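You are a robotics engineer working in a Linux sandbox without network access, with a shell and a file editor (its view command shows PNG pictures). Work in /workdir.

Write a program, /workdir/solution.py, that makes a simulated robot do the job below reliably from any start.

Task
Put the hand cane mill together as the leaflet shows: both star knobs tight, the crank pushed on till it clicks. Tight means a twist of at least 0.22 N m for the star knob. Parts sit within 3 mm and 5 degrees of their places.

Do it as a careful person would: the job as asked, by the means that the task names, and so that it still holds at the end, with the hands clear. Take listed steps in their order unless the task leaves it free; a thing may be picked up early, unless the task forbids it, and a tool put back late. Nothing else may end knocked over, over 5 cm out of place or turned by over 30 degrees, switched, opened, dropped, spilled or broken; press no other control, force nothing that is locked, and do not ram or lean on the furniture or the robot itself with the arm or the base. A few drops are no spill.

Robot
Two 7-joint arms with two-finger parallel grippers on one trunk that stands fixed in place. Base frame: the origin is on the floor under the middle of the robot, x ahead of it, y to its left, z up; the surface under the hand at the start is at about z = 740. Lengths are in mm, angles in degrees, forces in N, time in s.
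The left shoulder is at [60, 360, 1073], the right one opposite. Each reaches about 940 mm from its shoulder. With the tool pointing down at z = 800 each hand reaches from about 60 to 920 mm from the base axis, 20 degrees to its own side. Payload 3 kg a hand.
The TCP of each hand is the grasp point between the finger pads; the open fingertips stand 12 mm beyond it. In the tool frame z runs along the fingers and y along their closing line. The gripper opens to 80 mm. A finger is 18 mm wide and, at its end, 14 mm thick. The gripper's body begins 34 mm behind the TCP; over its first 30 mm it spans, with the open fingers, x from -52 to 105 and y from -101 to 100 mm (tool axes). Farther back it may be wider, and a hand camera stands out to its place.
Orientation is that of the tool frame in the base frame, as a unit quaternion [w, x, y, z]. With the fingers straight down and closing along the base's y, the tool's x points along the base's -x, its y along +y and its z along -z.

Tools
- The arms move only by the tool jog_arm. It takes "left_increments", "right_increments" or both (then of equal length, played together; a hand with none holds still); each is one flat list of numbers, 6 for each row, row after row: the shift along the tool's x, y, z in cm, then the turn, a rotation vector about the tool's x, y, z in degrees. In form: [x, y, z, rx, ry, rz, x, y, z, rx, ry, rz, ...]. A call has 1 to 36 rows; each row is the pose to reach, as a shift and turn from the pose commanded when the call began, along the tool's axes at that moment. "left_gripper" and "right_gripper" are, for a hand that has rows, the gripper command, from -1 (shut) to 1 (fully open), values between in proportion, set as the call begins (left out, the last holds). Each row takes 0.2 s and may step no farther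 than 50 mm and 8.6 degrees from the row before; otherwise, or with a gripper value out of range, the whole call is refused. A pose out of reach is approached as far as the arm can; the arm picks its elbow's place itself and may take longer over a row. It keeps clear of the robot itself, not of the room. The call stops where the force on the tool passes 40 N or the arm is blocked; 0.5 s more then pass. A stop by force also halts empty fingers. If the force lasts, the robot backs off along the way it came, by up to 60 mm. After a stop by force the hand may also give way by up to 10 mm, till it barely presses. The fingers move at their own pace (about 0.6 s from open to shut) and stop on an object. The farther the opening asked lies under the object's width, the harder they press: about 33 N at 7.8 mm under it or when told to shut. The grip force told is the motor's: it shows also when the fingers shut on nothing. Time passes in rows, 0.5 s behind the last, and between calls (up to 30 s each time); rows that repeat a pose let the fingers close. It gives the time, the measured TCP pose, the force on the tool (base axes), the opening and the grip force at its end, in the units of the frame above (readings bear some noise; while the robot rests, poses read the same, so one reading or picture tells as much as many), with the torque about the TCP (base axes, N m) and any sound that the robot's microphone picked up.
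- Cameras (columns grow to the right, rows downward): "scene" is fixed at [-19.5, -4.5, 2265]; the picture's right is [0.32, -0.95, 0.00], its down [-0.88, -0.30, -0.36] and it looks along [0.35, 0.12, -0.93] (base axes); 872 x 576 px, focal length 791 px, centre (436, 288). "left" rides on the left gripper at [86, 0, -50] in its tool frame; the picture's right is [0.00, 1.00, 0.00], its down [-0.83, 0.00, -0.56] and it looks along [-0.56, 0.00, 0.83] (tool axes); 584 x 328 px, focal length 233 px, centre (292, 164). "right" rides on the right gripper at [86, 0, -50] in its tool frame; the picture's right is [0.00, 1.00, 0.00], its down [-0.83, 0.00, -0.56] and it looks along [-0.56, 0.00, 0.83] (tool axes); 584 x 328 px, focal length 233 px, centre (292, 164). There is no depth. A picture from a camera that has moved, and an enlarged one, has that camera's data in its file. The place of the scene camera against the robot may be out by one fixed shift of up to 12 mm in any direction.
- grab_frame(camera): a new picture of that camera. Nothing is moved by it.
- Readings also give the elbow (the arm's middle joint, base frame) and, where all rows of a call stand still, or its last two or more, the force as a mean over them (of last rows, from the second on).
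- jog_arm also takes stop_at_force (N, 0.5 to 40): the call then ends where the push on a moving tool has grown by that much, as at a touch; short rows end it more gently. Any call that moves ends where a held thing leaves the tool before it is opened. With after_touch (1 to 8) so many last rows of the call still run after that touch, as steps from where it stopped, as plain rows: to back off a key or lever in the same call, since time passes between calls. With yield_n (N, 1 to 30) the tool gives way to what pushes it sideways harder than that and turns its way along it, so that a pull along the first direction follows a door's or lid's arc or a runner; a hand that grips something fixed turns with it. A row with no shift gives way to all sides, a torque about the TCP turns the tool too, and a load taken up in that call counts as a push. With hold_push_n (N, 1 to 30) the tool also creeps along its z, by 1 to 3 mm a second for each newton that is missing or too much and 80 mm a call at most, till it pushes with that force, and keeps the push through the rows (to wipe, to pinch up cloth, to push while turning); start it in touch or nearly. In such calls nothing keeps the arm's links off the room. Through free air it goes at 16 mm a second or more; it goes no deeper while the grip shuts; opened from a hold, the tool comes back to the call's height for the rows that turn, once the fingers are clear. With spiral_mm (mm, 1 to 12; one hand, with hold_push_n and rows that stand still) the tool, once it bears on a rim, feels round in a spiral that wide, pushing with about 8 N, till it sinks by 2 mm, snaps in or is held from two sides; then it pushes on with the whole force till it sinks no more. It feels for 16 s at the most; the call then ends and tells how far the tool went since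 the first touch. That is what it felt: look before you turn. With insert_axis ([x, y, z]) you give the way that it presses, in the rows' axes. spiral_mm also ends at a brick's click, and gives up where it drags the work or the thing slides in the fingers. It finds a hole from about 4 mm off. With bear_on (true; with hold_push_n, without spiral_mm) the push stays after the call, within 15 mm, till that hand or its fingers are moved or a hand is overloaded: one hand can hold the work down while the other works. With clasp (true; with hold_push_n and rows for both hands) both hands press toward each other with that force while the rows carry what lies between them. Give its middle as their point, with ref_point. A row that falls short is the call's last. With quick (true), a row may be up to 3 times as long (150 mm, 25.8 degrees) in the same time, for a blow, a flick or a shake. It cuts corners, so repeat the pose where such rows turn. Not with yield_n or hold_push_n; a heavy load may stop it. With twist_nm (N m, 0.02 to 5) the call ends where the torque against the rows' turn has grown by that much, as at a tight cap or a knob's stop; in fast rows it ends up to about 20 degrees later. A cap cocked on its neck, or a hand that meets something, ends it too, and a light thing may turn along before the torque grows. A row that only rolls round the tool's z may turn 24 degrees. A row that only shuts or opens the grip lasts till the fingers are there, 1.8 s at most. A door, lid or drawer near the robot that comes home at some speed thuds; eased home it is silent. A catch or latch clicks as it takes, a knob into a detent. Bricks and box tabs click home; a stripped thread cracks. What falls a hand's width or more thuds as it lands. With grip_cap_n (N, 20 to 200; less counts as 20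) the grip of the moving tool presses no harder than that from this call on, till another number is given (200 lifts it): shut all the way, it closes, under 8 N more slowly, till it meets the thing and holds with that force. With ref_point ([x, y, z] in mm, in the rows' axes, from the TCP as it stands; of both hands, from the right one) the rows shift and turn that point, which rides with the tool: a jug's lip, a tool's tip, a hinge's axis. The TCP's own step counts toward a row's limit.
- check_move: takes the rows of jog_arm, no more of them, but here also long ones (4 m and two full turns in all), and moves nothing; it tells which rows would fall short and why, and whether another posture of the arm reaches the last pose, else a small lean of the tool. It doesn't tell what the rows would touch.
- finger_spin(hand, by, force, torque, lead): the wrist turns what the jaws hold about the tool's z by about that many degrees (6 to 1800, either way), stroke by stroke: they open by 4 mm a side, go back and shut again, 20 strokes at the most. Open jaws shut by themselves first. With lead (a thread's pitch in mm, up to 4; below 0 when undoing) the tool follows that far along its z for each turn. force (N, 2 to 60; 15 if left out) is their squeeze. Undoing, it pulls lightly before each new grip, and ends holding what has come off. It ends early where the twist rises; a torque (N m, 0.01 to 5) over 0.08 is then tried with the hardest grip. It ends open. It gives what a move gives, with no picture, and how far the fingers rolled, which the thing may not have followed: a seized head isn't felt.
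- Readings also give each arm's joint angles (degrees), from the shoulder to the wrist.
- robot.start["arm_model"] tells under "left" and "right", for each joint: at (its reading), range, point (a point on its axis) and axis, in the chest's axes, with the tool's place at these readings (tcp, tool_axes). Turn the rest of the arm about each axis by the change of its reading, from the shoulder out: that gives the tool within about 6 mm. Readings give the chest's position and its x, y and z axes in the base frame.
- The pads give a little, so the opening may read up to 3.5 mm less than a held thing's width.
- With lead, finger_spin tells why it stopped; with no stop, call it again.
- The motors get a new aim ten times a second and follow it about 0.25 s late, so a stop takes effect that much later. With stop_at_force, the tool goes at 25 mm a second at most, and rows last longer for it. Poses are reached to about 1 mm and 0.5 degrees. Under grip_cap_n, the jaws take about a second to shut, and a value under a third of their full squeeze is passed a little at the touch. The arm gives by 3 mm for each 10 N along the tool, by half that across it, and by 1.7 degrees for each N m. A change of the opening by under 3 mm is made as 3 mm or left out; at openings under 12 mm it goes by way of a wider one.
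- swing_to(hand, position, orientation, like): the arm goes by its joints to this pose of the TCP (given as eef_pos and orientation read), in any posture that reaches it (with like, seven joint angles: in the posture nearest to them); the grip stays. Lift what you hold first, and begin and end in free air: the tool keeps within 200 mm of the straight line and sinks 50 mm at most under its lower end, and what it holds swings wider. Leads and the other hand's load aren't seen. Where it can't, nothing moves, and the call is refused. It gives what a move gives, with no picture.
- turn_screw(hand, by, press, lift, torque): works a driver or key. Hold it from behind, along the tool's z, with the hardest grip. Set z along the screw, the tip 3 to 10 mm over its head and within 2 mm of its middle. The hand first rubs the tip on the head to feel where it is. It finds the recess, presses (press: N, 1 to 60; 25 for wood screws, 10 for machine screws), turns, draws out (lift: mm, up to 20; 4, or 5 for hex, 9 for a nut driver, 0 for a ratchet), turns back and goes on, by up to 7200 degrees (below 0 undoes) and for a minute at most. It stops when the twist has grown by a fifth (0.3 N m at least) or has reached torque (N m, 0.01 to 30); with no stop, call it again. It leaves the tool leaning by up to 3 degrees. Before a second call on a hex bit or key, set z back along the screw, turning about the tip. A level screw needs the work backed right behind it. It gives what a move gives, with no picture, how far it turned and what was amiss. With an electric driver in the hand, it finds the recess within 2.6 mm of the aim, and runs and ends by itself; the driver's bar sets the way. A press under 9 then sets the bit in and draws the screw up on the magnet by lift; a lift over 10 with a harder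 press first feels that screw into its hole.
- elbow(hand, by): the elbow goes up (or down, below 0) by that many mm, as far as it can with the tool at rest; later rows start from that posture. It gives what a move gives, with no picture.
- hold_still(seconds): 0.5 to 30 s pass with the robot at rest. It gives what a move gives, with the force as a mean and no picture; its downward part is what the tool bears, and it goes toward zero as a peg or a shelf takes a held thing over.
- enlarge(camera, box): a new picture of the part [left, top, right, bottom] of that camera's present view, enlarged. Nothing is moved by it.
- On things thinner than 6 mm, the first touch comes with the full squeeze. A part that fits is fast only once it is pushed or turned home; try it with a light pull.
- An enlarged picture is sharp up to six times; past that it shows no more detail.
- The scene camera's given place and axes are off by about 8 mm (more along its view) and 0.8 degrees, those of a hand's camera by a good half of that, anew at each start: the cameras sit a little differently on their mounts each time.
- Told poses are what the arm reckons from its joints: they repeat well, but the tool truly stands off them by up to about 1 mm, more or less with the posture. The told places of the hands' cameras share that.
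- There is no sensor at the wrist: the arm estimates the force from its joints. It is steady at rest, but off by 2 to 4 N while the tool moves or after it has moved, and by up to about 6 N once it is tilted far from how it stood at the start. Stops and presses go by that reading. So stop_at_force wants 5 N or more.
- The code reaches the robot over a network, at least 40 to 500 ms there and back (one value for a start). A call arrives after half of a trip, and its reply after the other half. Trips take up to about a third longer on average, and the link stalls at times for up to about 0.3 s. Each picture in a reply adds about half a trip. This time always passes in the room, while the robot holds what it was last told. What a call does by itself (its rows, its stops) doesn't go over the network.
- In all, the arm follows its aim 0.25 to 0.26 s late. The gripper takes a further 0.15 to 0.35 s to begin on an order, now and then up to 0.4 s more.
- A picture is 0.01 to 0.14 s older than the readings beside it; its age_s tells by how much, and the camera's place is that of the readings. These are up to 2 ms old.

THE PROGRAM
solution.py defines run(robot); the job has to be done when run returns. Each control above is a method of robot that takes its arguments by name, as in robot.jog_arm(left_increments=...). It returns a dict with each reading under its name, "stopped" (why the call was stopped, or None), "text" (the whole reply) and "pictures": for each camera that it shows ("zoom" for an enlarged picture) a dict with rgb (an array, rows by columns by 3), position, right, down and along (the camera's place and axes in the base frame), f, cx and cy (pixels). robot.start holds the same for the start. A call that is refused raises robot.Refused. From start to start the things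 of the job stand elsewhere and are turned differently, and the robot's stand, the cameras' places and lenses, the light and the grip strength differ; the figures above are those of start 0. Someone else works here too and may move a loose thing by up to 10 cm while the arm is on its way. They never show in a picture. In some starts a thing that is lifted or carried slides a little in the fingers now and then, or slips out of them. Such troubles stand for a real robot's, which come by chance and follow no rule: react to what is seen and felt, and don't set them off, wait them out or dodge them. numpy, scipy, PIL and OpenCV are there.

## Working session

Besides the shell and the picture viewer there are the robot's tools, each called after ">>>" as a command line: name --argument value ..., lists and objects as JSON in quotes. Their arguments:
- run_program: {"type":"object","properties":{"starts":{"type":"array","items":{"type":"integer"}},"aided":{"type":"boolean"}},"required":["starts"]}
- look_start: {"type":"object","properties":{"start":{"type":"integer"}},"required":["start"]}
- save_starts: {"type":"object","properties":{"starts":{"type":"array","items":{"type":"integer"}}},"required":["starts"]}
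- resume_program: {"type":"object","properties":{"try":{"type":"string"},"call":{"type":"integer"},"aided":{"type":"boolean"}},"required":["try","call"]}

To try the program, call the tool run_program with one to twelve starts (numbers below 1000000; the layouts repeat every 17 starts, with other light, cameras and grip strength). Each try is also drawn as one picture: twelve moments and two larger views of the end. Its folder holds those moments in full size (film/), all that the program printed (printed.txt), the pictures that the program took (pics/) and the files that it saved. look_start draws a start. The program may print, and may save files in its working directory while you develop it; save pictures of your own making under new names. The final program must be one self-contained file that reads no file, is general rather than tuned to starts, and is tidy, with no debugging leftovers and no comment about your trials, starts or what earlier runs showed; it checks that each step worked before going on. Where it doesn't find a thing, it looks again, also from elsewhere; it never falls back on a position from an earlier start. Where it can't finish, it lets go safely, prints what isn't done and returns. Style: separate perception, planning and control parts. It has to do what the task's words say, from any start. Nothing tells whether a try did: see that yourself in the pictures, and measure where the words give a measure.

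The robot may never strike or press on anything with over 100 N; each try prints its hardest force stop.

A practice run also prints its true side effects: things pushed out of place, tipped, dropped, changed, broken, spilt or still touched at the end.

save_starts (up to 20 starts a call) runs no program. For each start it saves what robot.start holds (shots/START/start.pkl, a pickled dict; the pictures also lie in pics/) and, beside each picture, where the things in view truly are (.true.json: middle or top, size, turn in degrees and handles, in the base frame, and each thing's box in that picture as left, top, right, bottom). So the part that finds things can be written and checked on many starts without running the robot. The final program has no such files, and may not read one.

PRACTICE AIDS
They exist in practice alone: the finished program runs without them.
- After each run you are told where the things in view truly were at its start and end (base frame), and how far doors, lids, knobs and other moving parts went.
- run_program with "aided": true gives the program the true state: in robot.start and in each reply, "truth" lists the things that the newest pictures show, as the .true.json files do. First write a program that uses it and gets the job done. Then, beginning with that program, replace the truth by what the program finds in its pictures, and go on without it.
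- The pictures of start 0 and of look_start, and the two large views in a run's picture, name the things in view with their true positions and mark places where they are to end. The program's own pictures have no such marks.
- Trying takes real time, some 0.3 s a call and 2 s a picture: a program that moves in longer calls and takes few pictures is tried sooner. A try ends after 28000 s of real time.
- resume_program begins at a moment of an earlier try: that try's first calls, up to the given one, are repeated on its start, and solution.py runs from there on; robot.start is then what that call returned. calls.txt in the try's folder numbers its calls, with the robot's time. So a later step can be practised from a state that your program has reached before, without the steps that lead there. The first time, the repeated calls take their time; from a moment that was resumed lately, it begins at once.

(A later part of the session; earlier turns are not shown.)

```bash
cd /workdir && cat src/35_scene.py && cat src/60_arm.py
```

```text
def calibrate(views, frame):
    """A hand camera's error on its mount and the frame's pose, from views of the frame and the fingers."""
    correction, guess = np.eye(4), frame
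    slack = np.array([4, 4, 10, 0.5, 0.5, 0.5, 10, 10, 0.5, 0.03, 0.03, 3])
    for reach in (14, 12, 9, 7, 5, 4, 3, 2, 1.5, 1, 0.6):
        matches, levers = [], []
        for view in views:
            view.pose = view.told @ correction
            matches.append(EdgeMatch(view, FRAME.shape, frame, reach))
            levers.append(np.c_[-matches[-1].levers(view.pose), matches[-1].levers(frame)])
            if reach < 3:
                matches.append(EdgeMatch(view, *view.blockers[0], reach))
                levers.append(np.pad(-matches[-1].levers(view.pose), ((0, 0), (0, 6))))
        step = settle(matches, levers, np.r_[unscrew(correction), unscrew(inverse(guess) @ frame)], slack, reach)
        correction, frame = correction @ screw(step[:6]), frame @ screw(step[6:])
    for view in views:
        view.pose = view.told @ correction
    return correction, frame


@lru_cache(maxsize=20)
def squeezed_buffer(opening):
    squeeze = np.diag([1, min((opening + 0.8) / 22, 1), 1, 1])
    return replace(BUFFER, shape=Shape([piece.moved(squeeze) for piece in BUFFER.shape.pieces], 1.0))


def held_pose(views, thing, tool, opening, others):
    """Where a thing is in the fingers: as it was, unless it is clearly seen to have slid or turned."""
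    kind = squeezed_buffer(opening) if thing.kind is BUFFER else thing.kind
    sag = 3 if kind is PAN else 0.4
    roll = FIXED if thing.kind in (PAN, SIEVE, BUFFER) else 0.4
    firm, slid = [0.4, 0.3, 0.4, sag, 0.7, roll], [4, 0.3, 4, sag, 6, 7 * roll]
    clearly, found = 0.03 if kind is COVER else 0.08, []
    for slack, reach, doubt in ((firm, 3, 0), (slid, 2, clearly), (slid, 6, clearly), (slid, 12, clearly + 0.04)):
        pose = fit(views, kind.shape, thing.pose, slack, reach, others, tool)
        found.append((rated(views, kind, pose, others), doubt))
    return max(found, key=lambda entry: entry[0].score - entry[1])[0]


class Camera:
    def __init__(self, robot, name):
        self.robot = robot
        self.name = name
        self.correction = np.eye(4)
        self.clarity = 1.0
        self.cast = np.zeros(2)

    def view(self, blockers=()):
        reply = self.robot.grab_frame(camera=self.name)
        return View(reply["pictures"][self.name], self.correction, self.clarity, blockers, self.cast)

    def close_up(self, view, spot, radius):
        """An enlarged view round a spot of the present view, or that view itself if little would be gained."""
        zoom = min(view.size[1] / (2 * radius * view.scale(spot)), 4 if view.scale(spot) > 0.4 else 6)
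        if zoom < 1.4:
            return view
        half = view.size / zoom / 2
        middle = np.clip(view.project(spot), half, view.size - half)
        reply = self.robot.enlarge(camera=self.name, box=[int(edge) for edge in (*middle - half, *middle + half)])
        return View(reply["pictures"]["zoom"], self.correction, self.clarity, view.blockers, self.cast)

    def balance(self, views, frame):
        """Takes out the camera's colour cast: the table round the frame is of a slightly warm grey."""
        hues = []
        for view in views:
            near = np.linalg.norm(view.ground - frame.pose[:3, 3], axis=-1) < 260
            free = grown(view.silhouette([frame.solid, *view.blockers]), 8) == 0
            hues.append(np.stack(view.hues[:2], -1)[near & free] + view.cast)
        self.cast = np.median(np.vstack(hues), axis=0) - (0, 0.05)

    def align(self, view, frame):
        """Takes out the camera's error, given where the frame truly stands. Tells whether that worked."""
        self.balance([view], frame)
        views = [self.close_up(view, frame.middle, 190)]
        level = search(views, FRAME, frame.pose, 60, 6).pose
        pose = fit(views, FRAME.shape, level, [10, 10, 10, 1, 1, 1], 4, axes=shift(*frame.middle))
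        self.correction = inverse(view.told) @ frame.pose @ inverse(pose) @ view.pose
        return rated(views, FRAME, pose).convinces


# Kinds that look alike go together. The ones that are easiest to tell come first.
FAMILIES = [(COVER,), (BRIDGE,), (LEAFLET,), (BUFFER,), (KNOB,), (LONG_ROLLER, SHORT_ROLLER), (RACK,),
            (PINNED_BLOCK, LOW_BLOCK, TALL_BLOCK), (CRANK,), (PAN, SIEVE)]
SUPPORTS = (FRAME, PAN, SIEVE, SHORT_ROLLER, LONG_ROLLER, BRIDGE, RACK, STAND)
HARD_TO_TELL = (SHORT_ROLLER, COVER)


def in_place(pose, places):
    return any(np.less(apart(pose, place), (3, 5)).all() for place in places)


def family_of(kind):
    return next(family for family in FAMILIES if kind in family)


class Scene:
    """What is known to stand where on the table, and which sightings have turned out to be mirages."""

    def __init__(self):
        self.frame = None
        self.table = Shape([box((150, 950), 850, 2000)])
        self.things = []
        self.strangers = []
        self.mirages = []
        self.last_seen = {}

    def solids(self, without=None):
        return [thing.solid for thing in self.things if thing is not without]

    def loose(self, kind):
        return [thing for thing in self.things if thing.loose and thing.kind is kind]

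    def fitted(self, kind):
        return next(thing for thing in self.things if not thing.loose and thing.kind is kind)

    def missing(self, family):
        return [kind for kind in family for _ in range(kind.count - sum(thing.kind is kind for thing in self.things))]

    def likes(self, kind):
        """The kinds that may be taken for one, as far as any of them are still to be fitted."""
        return [like for like in family_of(kind) if self.loose(like) or self.missing([like])]

    def forget(self, thing):
        self.things = [other for other in self.things if other is not thing]
        if not thing.doubtful:
            self.last_seen[thing.kind] = thing.spot

    def note(self, thing):
        """Adds a thing seen from close by. If it is one too many, the others of its kind have to be found anew."""
        if not self.missing([thing.kind]):
            for other in self.loose(thing.kind):
                self.forget(other)
        self.things.append(thing)

    # With a camera that overlooks the table

    def find_frame(self, camera, overview):
        self.things = [replace(frame, loose=False) for frame in survey(camera, overview, [FRAME], [], self.table)]
        self.frame = next(iter(self.things), None)
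        return self.frame

    def find_missing(self, camera, overview, tumbled):
        for family in FAMILIES:
            if self.missing(family):
                known = self.things + [mirage for mirage in self.mirages if mirage.kind in family]
                found = survey(camera, overview, self.missing(family), known, self.table, tumbled)
                self.things += [replace(thing, doubtful=tumbled or thing.kind in HARD_TO_TELL) for thing in found]
        if self.missing([STAND]):
            self.things += [Thing(STAND, bridge.pose @ shift(z=-BRIDGE.level)) for bridge in self.loose(BRIDGE)]
        for thing in self.things:
            thing.loose &= thing.kind not in (LEAFLET, RACK, STAND)

    def take_stock(self, camera, overview):
        """Finds the table and those things on it that have not been seen clearly. Tells whether all have now."""
        def is_faint(thing):
            return thing.loose and thing.score < thing.kind.chance + 0.1

        bare = bare_table(overview, self.frame)
        self.table = table_top(overview, self.frame, bare)
        self.things = [thing for thing in self.things if not (is_faint(thing) and self.is_in_view(overview, thing))]
        self.find_missing(camera, overview, tumbled=False)
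        self.strangers = strangers(overview, self.table, bare, self.solids())
        return not any(map(self.missing, FAMILIES)) and not any(map(is_faint, self.things))

    def is_in_view(self, overview, thing):
        return (overview.shows(overview.project(apply(thing.pose, thing.kind.shape.corners))).all()
                and share_in_sight(overview.eye, thing, overview.blockers + self.solids(thing)) > 0.8)

    def is_gone(self, camera, overview, thing):
        shape, others = thing.kind.shape, self.solids(thing)
        if not self.is_in_view(overview, thing):
            return False
        pose = fit([overview], shape, thing.pose, standing_slack(3), 3, others, shift(*thing.middle))
        if rated([overview], thing.kind, pose, others).score > FAIR_MATCH:
            return False
        view = camera.close_up(overview, thing.middle, 2 * shape.radius)
        return search([view], thing.kind, thing.pose, 10, 20, others).score < FAIR_MATCH

    def refresh(self, camera, overview):
        """Forgets the loose things that are seen to be gone, and looks for all that are missing."""
        for thing in self.things:
            if thing.loose and self.is_gone(camera, overview, thing):
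                self.forget(thing)
        self.find_missing(camera, overview, tumbled=True)

    # With the near views of a hand camera

    def inspect(self, views, thing):
        """Measures a loose thing from close by, which also shows whether it was taken for its like."""
        others = self.solids(thing)
        seen = best(search(views, thing.kind, thing.pose, radius, span, others) for radius, span in ((0, 4), (10, 20)))
        return reconsider(views, seen, self.likes(thing.kind), others)

    def touch_up(self, views, thing):
        """Corrects a loose thing's pose if the views happen to show it clearly."""
        if views[-1].shows(views[-1].project(thing.middle), 20):
            seen = search(views, thing.kind, thing.pose, 9, 6, self.solids(thing))
            if seen.score > 1.2 * thing.kind.chance:
                thing.pose = seen.pose

    def remeasure(self, views, thing):
        """A fixed thing's pose as the arm reckons it in its present posture."""
        others = self.solids(thing)
        pose = fit(views, thing.kind.shape, thing.pose, [0.5, 0.5, 0.3, 0.03, 0.03, 0.1], 2, others)
        return pose if rated(views, thing.kind, pose, others).score > FAIR_MATCH else thing.pose

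    def pan_error(self, views):
        """The shift by which the pan, with the sieve in it, is seen to be off the middle of the frame."""
        frame = fit(views, FRAME.shape, self.frame.pose, [1, 1, 0.5, 0.03, 0.03, 0.2], 3, self.solids(self.frame))
        middle = frame @ shift(z=PLATE) @ turn(z=90)
        seen = search(views, FULL_PAN, middle, 9, 8, [(FRAME.shape, frame)])
        return (seen.pose - middle)[:3, 3] if seen.convinces else np.zeros(3)

    def confirm(self, views, thing, poses):
        """Whether the views show a thing in one of some poses; if so, that pose is noted."""
        others = self.solids(thing)
        guess = best(rated(views, thing.kind, pose, others) for pose in poses).pose
        if thing.kind in (PAN, SIEVE):
            guess = search(views, thing.kind, guess, 9, 8, others).pose
        pose = fit(views, thing.kind.shape, guess, [1.5, 1.5, 0.2, 0.2, 0.2, 2], 3, others, shift(*guess[:3, 3]))
        thing.score = rated(views, thing.kind, pose, others).score
        seen = thing.score > FAIR_MATCH and in_place(pose, poses)
        if seen:
            thing.pose = pose
        return seen

    def leads(self, views, kind, place):
        """The likeliest spots round a place for a missing thing, which may lie on another."""
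        others = [thing.solid for thing in self.things
                  if thing.kind not in SUPPORTS or kind.tint in (None, thing.kind.tint)]
        ruled_out = [mirage.spot for mirage in self.mirages if mirage.kind is kind]
        return [spot for spot in blobs(views, kind, others, self.table, np.arange(8, 200, 6), 10)
                if np.linalg.norm(spot[:2] - place) < (500 if kind.tint else 220)
                and all(np.linalg.norm(spot - other) > 10 for other in ruled_out)][:3]

    def identify(self, views, kind, spot, guesses):
        """Works out how a missing thing of a kind, or its like, lies at a spot. Tells whether one is there."""
        others, kinds = self.solids(), self.likes(kind)

        def likeliest(*groups):
            above = [thing for thing in itertools.chain(*groups) if thing.kind.shape.bottom(thing.pose) > TABLE - 4]
            return best([Thing(kind, shift(*spot)), *above])

        seen = likeliest(*(recognise(views, like, spot, like.lies, others) for like in kinds))
        askew = likeliest([search(views, seen.kind, seen.pose, 0, 0, others, free=True)],
                          (search(views, kind, guess, 5, 60, others, free=True) for guess in guesses))
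        if max(seen.score, askew.score) < 1.4 * kind.chance:
            askew = likeliest([askew], recognise_askew(views, kind, spot, others))
        if askew.score > seen.score + 0.07 and not (seen.convinces and in_place(askew.pose, kind.twins(seen.pose))):
            seen = askew
        seen = reconsider(views, seen, kinds, others)
        if seen.kind in (SHORT_ROLLER, LONG_ROLLER):
            seen.pose = seen.pose @ turn(y=np.degrees(np.arctan2(seen.pose[2, 0], seen.pose[2, 2])))
        if seen.convinces:
            seen.pose = shift(z=max(TABLE - seen.kind.shape.bottom(seen.pose), 0)) @ seen.pose
            self.note(seen)
        else:
            self.mirages.append(Thing(kind, guesses[0]))
        return seen.convinces


# =============================================================================
# Control
# =============================================================================

TOUCH = 8.0
SHUT = 0.4


class Arm:
    """One arm with its gripper and camera. It keeps track of its pose and of what it holds."""

    def __init__(self, robot, hand):
        self.robot = robot
        self.hand = hand
        self.linkage = Linkage(robot.start, hand)
        self.camera = Camera(robot, hand)
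        self.reply = robot.start
        self.pose = self.measured
        self.lens = inverse(self.pose) @ View(robot.start["pictures"][hand]).told
        self.held = None
        self.within = np.eye(4)
        outward = self.linkage.side
        self.rest = shift(*self.linkage.shoulder + (40, 330 * outward, 60)) @ turn(z=60 * outward) @ DOWN
        high_eye = shift(500, 120 + 180 * outward, TABLE + 700) @ turn(y=-15) @ turn(z=90) @ DOWN
        self.lookout = high_eye @ inverse(self.lens)

    def reading(self, name):
        return np.array(self.reply[f"{self.hand}_{name}"])

    @property
    def measured(self):
        pose = shift(*self.reading("eef_pos"))
        pose[:3, :3] = Rotation.from_quat(np.roll(self.reading("orientation"), -1)).as_matrix()
        return pose

    @property
    def joints(self):
        return self.reading("joint angles")

    @property
    def opening(self):
        return round(float(self.reading("grip_width")), 1)

    @property
    def solids(self):
        return [self.linkage.solid(self.joints), (hand_shape(round(self.opening)), self.pose)]

    def call(self, control, **arguments):
        try:
            self.reply = getattr(self.robot, control)(**arguments)
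        except self.robot.Refused as refusal:
            raise Setback(f"the {self.hand} arm refused a move: {refusal}") from refusal
        self.pose = self.measured
        stopped = self.reply["stopped"] or ""
        if self.held:
            self.held.pose = self.pose @ self.within
            if self.opening <= SHUT or "left the tool" in stopped:
                thing, self.held = self.held, None
                raise Mislaid(thing, "slipped out of the fingers")
        return stopped

    def heard(self, *sounds):
        return any(sound in (self.reply.get("heard") or "") for sound in sounds)

    def is_at(self, pose, distance, angle):
        return np.less(apart(self.pose, pose), (distance, angle)).all()

    def jog(self, poses, stride=40.0, opening=None, **options):
        """Takes the tool through some poses and tells why it was stopped, if it was."""
        rows = []
        for start, end in zip([self.pose, *poses], poses):
            count = int(max(np.divide(apart(start, end), (stride, 8)))) + 1
            rows += [blend(start, end, (k + 1) / count) for k in range(count)]
        if opening is not None:
            options[f"{self.hand}_gripper"] = opening / 40 - 1
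        batch = list(itertools.takewhile(lambda row: apart(self.pose, row)[1] < 170, rows[:36]))
        increments = np.array([unscrew(inverse(self.pose) @ row) for row in batch]) * [0.1, 0.1, 0.1, 1, 1, 1]
        stopped = self.call("jog_arm", **{f"{self.hand}_increments": increments.ravel().tolist()}, **options)
        if stopped or len(batch) == len(rows) or not self.is_at(batch[-1], 30, 6):
            return stopped
        return self.jog(rows[len(batch):], stride * 1.1, **options)

    def move(self, poses, stride=40.0, opening=None):
        """A move through free air."""
        stopped = self.jog(poses, stride, opening)
        if stopped or not self.is_at(poses[-1], 6, 3):
            raise Setback(f"the {self.hand} hand did not arrive: {stopped or 'out of reach'}")

    def feel(self, poses, stride=5.0, force=TOUCH):
        """A slow move that ends at a touch. Tells how far short of its end it stayed."""
        stopped = self.jog(poses, stride, stop_at_force=force)
        short = apart(self.pose, poses[-1])[0]
        return short if stopped or short > 5 else 0.0

    def aim(self, pose, axis):
        """Brings the held part to a pose, most exactly across the axis along which it is to go on."""
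        self.feel([pose @ inverse(self.within)] * 2)
        for _ in range(4):
            error = (pose - self.held.pose)[:3, 3]
            error -= axis * (error @ axis)
            if np.linalg.norm(error) < 0.45:
                return
            self.feel([shift(*error) @ self.pose])

    def slide(self, point, axis, stride, force=TOUCH):
        """Moves the held part along an axis till it is level with a point. Tells how much of the way is left."""
        self.feel([shift(*axis * self.way_left(point, axis)) @ self.pose], stride, force)
        return self.way_left(point, axis)

    def way_left(self, point, axis):
        return (point - self.held.pose[:3, 3]) @ axis

    def spiral(self, axis, radius):
        """Feels round for the opening on whose rim the held part bears."""
        self.jog([self.pose] * 3, hold_push_n=TOUCH, spiral_mm=radius, insert_axis=(axis @ self.pose[:3, :3]).tolist())

    def swing(self, pose):
        """A move by the joints high over the table, which leaves the arm in an easy posture.
        Where the robot finds no such way, the hand first goes a part of it on an arc."""
        orientation = np.roll(Rotation.from_matrix(pose[:3, :3]).as_quat(), 1)
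        for _ in range(8):
            try:
                return self.call("swing_to", hand=self.hand, position=pose[:3, 3].tolist(),
                                 orientation=orientation.tolist(), like=self.linkage.posture(pose).tolist())
            except Setback:
                self.move(self.linkage.way_across(self.joints, self.pose, pose)[:10])
                self.raise_elbow()

    def raise_elbow(self):
        if abs(self.joints[2]) > 25:
            self.call("elbow", hand=self.hand, by=300)

    def grasp(self, thing, grip):
        """Shuts the fingers and tells whether they hold something of the expected width."""
        soft = thing.kind is BUFFER
        self.jog([self.pose], opening=0, grip_cap_n=20 if soft else 200)
        if max(grip.width - grip.play - (10 if soft else 4.5), SHUT) < self.opening < grip.width + grip.play + 3:
            x, _, z = (inverse(self.pose) @ thing.pose @ grip.pose)[:3, 3]
            self.held, self.within = thing, shift(x, 0, z) @ inverse(grip.pose)
        return self.held is not None

    def lift(self):
        self.move([shift(z=height) @ self.pose for height in (6, HOVER)], 15)

    def spin(self, twist):
        """Turns a knob down its thread. Tells why that was stopped, if it was."""
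        self.held = None
        return self.call("finger_spin", hand=self.hand, by=1800, force=15, torque=twist, lead=PITCH)

    def release(self, opening):
        self.held = None
        self.jog([self.pose], opening=opening)

    def look(self, spot=None, radius=None):
        """A view of the hand's camera and, where that helps, an enlarged one round a spot."""
        view = self.camera.view()
        self.pose = view.told @ inverse(self.lens)
        if self.held:
            self.held.pose = self.pose @ self.within
        view.blockers = [(fingers_shape(self.opening), self.pose)]
        close = view if spot is None else self.camera.close_up(view, spot, radius)
        return [view] if close is view else [view, close]
```

```bash
cd /workdir && cat src/30_search.py && sed -n 1,120p src/40_steps.py
```

```text
FAIR_MATCH, SHARP_MATCH = 0.22, 0.6
FIXED = 0.001


def grown(mask, pixels):
    side = 2 * int(round(pixels)) + 1
    return cv2.dilate(mask, np.ones((side, side), np.uint8))


def tint_score(view, kind, pose, others=()):
    """The share of a thing's picture that has its tint, less the share of its surroundings that has."""
    free = view.silhouette([*view.blockers, *others]) == 0
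    whole, inside = (view.silhouette([(kind.shape, pose)], tint) for tint in (..., kind.tint))
    margin = min(2 + 4 * view.scale(pose[:3, 3]), 20)
    tinted = view.tinted(kind.tint)
    columns, rows = np.round(view.project(view.face(kind.shape, pose, kind.tint, others, 150))).astype(int).T
    inner, outer = tinted[rows, columns], tinted[free & (grown(inside, margin) > grown(whole, 1))]
    return (inner.sum() + 2) / (len(inner) + 3) - outer.sum() / (len(outer) + 0.1 * inside.sum() + 5)


def rated(views, kind, pose, others=()):
    """A thing at a pose, rated by how well the views agree with it. A roller counts as not rolled."""
    if kind in (SHORT_ROLLER, LONG_ROLLER):
        pose = pose @ turn(y=np.degrees(np.arctan2(pose[2, 0], pose[2, 2])))
    agreement = np.concatenate([EdgeMatch(view, kind.shape, pose, 1, others).agreement() for view in views])
    score = agreement.sum() / (len(agreement) + 5)
    if kind.tint:
        score *= ramp(np.mean([tint_score(view, kind, pose, others) for view in views]), -0.3, 0.9)
    return Thing(kind, pose, score, len(agreement) * score ** 1.7)


def bare_table(view, frame):
    """The pixels of bare table top round the frame: the plain grey stretches that come near it."""
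    redness, yellowness, _ = view.hues
    rough = (cv2.blur(view.edges, (3, 3)) > 0.7) | (abs(redness) > 0.18) | (abs(yellowness) > 0.35)
    offsets = abs(apply(inverse(frame.pose), view.ground))[..., :2]
    around, near = ((offsets < limits).all(-1) for limits in ((470, 800), (240, 480)))
    _, labels = cv2.connectedComponents(np.uint8(around > grown(rough | view.hidden, 3)), connectivity=4)
    return np.isin(labels, np.unique(labels[near])) & (labels > 0)


def table_top(view, frame, bare):
    """The space over and under the table, which stands square with the frame."""
    x, y, _ = apply(inverse(frame.pose), view.ground[bare]).T
    return Shape([box((x.min(), x.max()), (y.min(), y.max()), 1000).moved(frame.pose)])


def strangers(view, table, bare, known):
    """The room that unknown things on the table may take up."""
    explained = grown(np.uint8(bare), 3) | grown(view.silhouette(known), 8) | grown(view.hidden, 14)
    rest = (table.clearance(view.ground.reshape(-1, 3)) < 0).reshape(bare.shape) > explained
    least = np.ones([int(38 * view.scale(table.middle))] * 2, np.uint8)
    count, labels = cv2.connectedComponents(cv2.morphologyEx(np.uint8(rest), cv2.MORPH_OPEN, least))
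    outlines = [cv2.convexHull(cv2.findNonZero(np.uint8(labels == label)))[:, 0] for label in range(1, count)]
    return [(Shape([Piece(np.vstack([view.on_level(outline, TABLE + z) for z in (0, 120)]))], 6.0), np.eye(4))
            for outline in outlines]


def hints(view, kind, others):
    """How much each pixel hints at a kind, beyond what the others explain. Bare steel has no tint,
    and shows by its edges or by hiding something green."""
    solids = [*view.blockers, *others]
    free = grown(view.silhouette(solids), 3) == 0
    if kind.tint:
        return view.tinted(kind.tint) * free
    return view.edges * free + (1 - view.tinted("green")) * (grown(1 - view.silhouette(solids, "green"), 2) == 0)


def blobs(views, kind, others, table, heights, most):
    """Points where the views hint at a kind over a patch of its size."""
    radius = kind.patch[1]
    step = max(radius / 6, 3)
    ahead, aside = np.arange(150, 1250, step), np.arange(-900, 1000, step)
    ground = np.stack(np.meshgrid(ahead, aside, TABLE, indexing="ij"), -1)[:, :, 0]
    signs = [cv2.GaussianBlur(hints(view, kind, others), (0, 0), np.clip(view.scale(ground).min() * step / 2, 0.5, 4))
             for view in views]
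    layers = []
    for height in heights:
        flat = np.mean([sample(sign, view.project(ground + (0, 0, height))) for sign, view in zip(signs, views)], 0)
        patch, around = (cv2.GaussianBlur(flat, (0, 0), size * radius / step) for size in (0.6, 1.5))
        layers.append(patch - around)
    contrast = np.max(layers, axis=0)
    ground[..., 2] += np.take(heights, np.argmax(layers, axis=0))
    peaks = (contrast == grown(contrast, radius / step / 1.5)) & (contrast > 0.04)
    spots = ground[peaks][np.argsort(-contrast[peaks])]
    return spots[table.clearance(spots) < -min(0.7 * radius, 45)][:most]


def sweep(view, kind, poses, radius, step, others=(), most=3):
    """The likeliest few of some poses, each tried at all level shifts within a radius."""
    across = np.arange(-(radius // step), radius // step + 1) * step
    shifts = np.array([(x, y, 0) for x in across for y in across if np.hypot(x, y) <= radius])
    blur = np.clip(step * view.scale(poses[0][:3, 3]), 1, 16)
    bearings = np.array([cv2.GaussianBlur(grown(edges, blur / 2), (0, 0), blur / 2) for edges in view.bearings])
    tinted = view.tinted(kind.tint) if kind.tint else None

    def cells(points):
        pixels = np.clip(np.round(view.project(points + shifts[:, None])).astype(int), 0, view.size - 1)
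        return pixels[..., 1], pixels[..., 0]

    tried = []
    for pose in poses:
        points, _, normals = view.outline(kind.shape, pose, others, 160)
        bearing = np.round(np.arctan2(normals[:, 1], normals[:, 0]) / np.pi * BEARINGS).astype(int) % BEARINGS
        scores = bearings[(bearing, *cells(points))].sum(1) / 255 / (len(points) + 5)
        if kind.tint:
            face = view.face(kind.shape, pose, kind.tint, others)
            scores += 0.4 * tinted[cells(face)].sum(1) / (len(face) + 1)
        tried += [(scores[k], shift(*shifts[k]) @ pose) for k in np.argsort(-scores)[:3]]
    chosen = []
    for _, pose in sorted(tried, key=lambda entry: -entry[0]):
        if len(chosen) < most and all(displacement(kind.shape, pose, other) > 2.5 * step for other in chosen):
            chosen.append(pose)
    return chosen


def displacement(shape, first, second):
    """How far the corner that moves most goes between two poses."""
    return np.linalg.norm(apply(first, shape.corners) - apply(second, shape.corners), axis=1).max()


def standing_slack(level, angle=10):
    return [level, level, FIXED, FIXED, FIXED, angle]


def best(things):
    return max(things, key=lambda thing: thing.evidence)


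def search(views, kind, guess, radius, span=360, others=(), free=False):
    """The best match for a thing within a radius of a guess and a span of turns about the vertical.
    Unless it is free, it keeps the height and the tilt of the guess."""
    spot, span = apply(guess, kind.patch[0]), min(span, kind.span(guess))
    step = max(kind.shape.radius / 18, 1.5 / views[-1].scale(spot), 1.5)
    farthest = np.linalg.norm((apply(guess, kind.shape.corners) - spot)[:, :2], axis=1).max()
    count = int(np.radians(span) * farthest / step / 3)
    poses = [shift(*spot) @ turn(z=k * span / (2 * count + 1)) @ shift(*-spot) @ guess
             for k in range(-count, count + 1)]
    slack, reach = ([8, 8, 8, 15, 15, 15], 4 * step) if free else (standing_slack(3 * step, min(span, 10)), 2 * step)
    fitted = [fit(views, kind.shape, pose, slack, reach, others, shift(*apply(pose, kind.shape.middle)))
              for pose in sweep(views[-1], kind, poses, radius, step, others)]
    return best(rated(views, kind, pose, others) for pose in fitted)


def recognise(views, kind, spot, lies, others):
    """Matches for a thing that lies over the table in each of some ways, where the last view shows a spot."""
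    for lie in lies:
        middle = apply(lie, kind.patch[0])
        guess = shift(*views[-1].on_level(views[-1].project(spot), TABLE + middle[2]) - middle) @ lie
        yield search(views, kind, guess, 6 + 0.4 * kind.patch[1], others=others)


def recognise_askew(views, kind, spot, others):
    """Matches for a thing at a spot that may lie on or against something, from views of several sides."""
    for tilt in (*kind.rests, *map(tipped, BALL)):
        guess = shift(*spot - apply(tilt, kind.patch[0])) @ tilt
        yield search(views, kind, guess, 6 + 0.3 * kind.patch[1], others=others, free=True)


def faced_right(views, cover, others):
    """The cover as matched or turned round, judged by the few edges in which the two differ."""
    def own_edges(pose, rival):
        agreement = []
        for view in views:
            match = EdgeMatch(view, LABELLED_COVER, pose, 1, others)
            gaps, _ = cKDTree(view.outline(LABELLED_COVER, rival, others)[1]).query(view.project(match.points))
            agreement.extend(match.agreement()[gaps > 2 + 3 * match.scale])
        return sum(agreement) / (len(agreement) + 5)

    turned = cover.pose @ turn(z=180)
    if own_edges(turned, cover.pose) > own_edges(cover.pose, turned) + 0.05:
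        return rated(views, COVER, turned, others)
    return cover


def reconsider(views, seen, kinds, others):
    """A match, unless the views clearly favour one of its likes at the same place or itself turned round."""
    middle = seen.kind.shape.middle
    turned = [seen.pose @ shift(*middle) @ turn(*half_turn) @ shift(*-middle) for half_turn in 180 * np.eye(3)]
    rival = best([rated(views, kind, seen.pose, others) for kind in kinds]
                 + [rated(views, seen.kind, pose, others) for pose in turned])
    if rival.evidence > 1.08 * seen.evidence:
        seen = rival
    return faced_right(views, seen, others) if seen.kind is COVER else seen


def survey(camera, overview, wanted, known, table, tumbled=False):
    """Finds things of the wanted kinds, which may look alike, each at a spot of its own."""
    others = [thing.solid for thing in known]
    kinds = list(dict.fromkeys(wanted))
    first, rows = kinds[0], []
    height, spacing = apply(first.lies[0], first.patch[0])[2], max(first.patch[1], 22)
    for spot in blobs([overview], first, others, table, [height], len(wanted) + 10):
        view = camera.close_up(overview, spot, 2 * max(kind.shape.radius for kind in kinds))
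        found = {kind: best(recognise([view], kind, spot, kind.lies if tumbled else kind.lies[:1], others))
                 for kind in kinds}
        row = [replace(found[kind]) for kind in wanted]
        rivals = [other for other in rows if np.linalg.norm(best(row).spot - best(other).spot) < spacing]
        if best(row).convinces and all(best(row).evidence > best(other).evidence for other in rivals):
            rows = [other for other in rows if other not in rivals] + [row]
        if first.tint and sum(best(row).score > 1.3 * first.chance for row in rows) >= len(wanted):
            break
    if not rows:
        return []
    pairs = linear_sum_assignment([[np.log1p(thing.evidence) for thing in row] for row in rows], maximize=True)
    return [rows[i][j] for i, j in zip(*pairs) if rows[i][j].convinces]


# =============================================================================
# Planning
# =============================================================================


class Setback(Exception):
    """Something did not go as planned; the step may be tried again."""


class Mislaid(Setback):
    """A part is not where it was taken to be."""

    def __init__(self, thing, how):
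        super().__init__(f"the {thing.kind.name} {how}")
        self.thing = thing


@dataclass(frozen=True, eq=False)
class Seat:
    """A part's place in the axes of its base, the offsets from it at which the hand stops to look
    on the way in, and how far the part may slide home by itself where the hand can't follow."""
    kind: Kind
    pose: np.ndarray
    stations: tuple
    slide: float = 0.0
    base: Kind = FRAME

    def entries(self, scene):
        """The poses in which the part can be put in."""
        pose = scene.fitted(self.base).pose @ self.pose
        return [pose, pose @ DOWN] if self.kind is CRANK else self.kind.twins(pose)

    def homes(self, scene):
        """The poses in which the part may end: a knob stops at any angle, and the crank swings down."""
        pose = scene.fitted(self.base).pose @ self.pose
        if self.kind is CRANK:
            return [pose @ turn(y=90 + angle) for angle in sorted(range(-30, 31, 2), key=abs)]
        if self.kind.period < 180:
            return [pose @ turn(z=angle) for angle in range(0, int(self.kind.period), 4)]
        return [pose]


def lowered(kind, pose, heights, base=FRAME):
    return Seat(kind, pose, tuple((0, 0, height - pose[2, 3]) for height in heights), base=base)


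def in_slots(kind, level, entry, slide):
    """On its way down a slot, a part uses the play to keep off the ends of the rollers."""
    return [Seat(kind, shift(0, side * UPRIGHT, level) @ turn(z=90),
                 ((0, 0, ABOVE_ALL - level), (0, 0, entry - level), (0, 0.6 * side * (kind is not BUFFER), -1)), slide)
            for side in SIDES]


def tucking(home, side):
    """The poses by which the cover goes into its pocket: a back corner dips in first, and its foot
    is kept against the rim while it is stood up. Each stage is a shift and a turn of that corner."""
    corner = shift(-16, 36 * side)
    stages = [(3, -2.2, 13, -3, -9), (3, -2.2, 2.7, -3, -9), (-2.5, 2.5, 2.7, -3, -9), (-3, 2.2, 2.7, 0, -9),
              (-4, 1, 2.7, 0, -4.5), (-5, 0, 2, 0, 0), (0, 0, -1, 0, 0)]
    return [home @ corner @ screw([x, y * side, z, roll * side, pitch, 0]) @ inverse(corner)
            for x, y, z, roll, pitch in stages]


LOWER_AXIS, UPPER_AXIS = 72.0, 121.0
ABOVE_ALL = STUD_TOP + 22
THREAD_TOP = 172.6
PAN_SEAT = lowered(PAN, shift(z=PLATE) @ turn(z=90), (ABOVE_ALL, 24, PLATE - 1))
LEAFLET_STEPS = [
    [PAN_SEAT],
    [lowered(SIEVE, shift(z=PAN_LEDGE), (ABOVE_ALL, 30, PAN_LEDGE - 1), base=PAN)],
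    in_slots(LOW_BLOCK, LOWER_AXIS - 18, POST_TOP + 4, 80),
    [lowered(SHORT_ROLLER, shift(z=LOWER_AXIS), (ABOVE_ALL + 20, LOWER_AXIS + 28, LOWER_AXIS - 1))],
    in_slots(TALL_BLOCK, LOWER_AXIS, POST_TOP + 4, 30),
    [lowered(LONG_ROLLER, shift(z=UPPER_AXIS), (ABOVE_ALL + 20, UPPER_AXIS + 28, UPPER_AXIS - 1))],
    in_slots(PINNED_BLOCK, UPPER_AXIS, POST_TOP + 4, 22),
    in_slots(BUFFER, UPPER_AXIS + 18, UPPER_AXIS + 35, 6),
    [lowered(BRIDGE, shift(z=POST_TOP) @ turn(z=90), (ABOVE_ALL, STUD_TOP + 4, POST_TOP - 1))],
    [lowered(KNOB, shift(side * STUD, side * UPRIGHT, POST_TOP + 10), (ABOVE_ALL, STUD_TOP + 4, THREAD_TOP - 1.5))
     for side in SIDES],
    [Seat(COVER, shift(0, POCKET, PLATE) @ turn(z=-90), ((0, 8, 200), (0, 8, 40), (0, 0, 16)))],
    [Seat(CRANK, shift(0, 21 - LONG_SHAFT, UPPER_AXIS), ((0, -48, 0), (0, -26, 0), (0, -11, 0)))],
]


@dataclass(frozen=True, eq=False)
class Grip:
    """The tool's pose in a part's axes, the width between the pads, and by how much that may turn out otherwise."""
    pose: np.ndarray
    width: float
    play: float = 0.0


def from_above(width, point, headings, offsets=(0,)):
    return [Grip(shift(*point) @ turn(z=angle) @ DOWN @ shift(x=offset), width)
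            for angle in headings for offset in offsets]


def about_pads(pads, angle, tilt):
    """The tool's pose with the middle of its pads at a point, at some heading and tilt about the closing line."""
    return shift(*pads) @ turn(z=angle) @ DOWN @ turn(y=tilt) @ shift(z=-5)


def all_round(width, points, headings, play=0.0):
    """Grips from every side about a closing line."""
    return [Grip(about_pads(point, angle, tilt), width, play)
            for point, angle, tilt in itertools.product(points, headings, range(-180, 180, 6))]


def rolled(width, points, rolls, play=0.0):
    """Grips from every side about closing lines that are turned from a part's x axis about its y axis."""
    return [replace(grip, pose=shift(*point) @ turn(y=roll) @ grip.pose)
            for point in points for roll in rolls for grip in all_round(width, [(0, 0, 0)], [90, -90], play)]


def block_moving_grips(height):
    deep, shallow = (6.8, height - 6.8), (height - 0.5,)
    return (all_round(25, itertools.product([0], (-9, 0, 9), deep), [90])
            + all_round(38, itertools.product((-10, 10), [0], deep), [0], 1)
```

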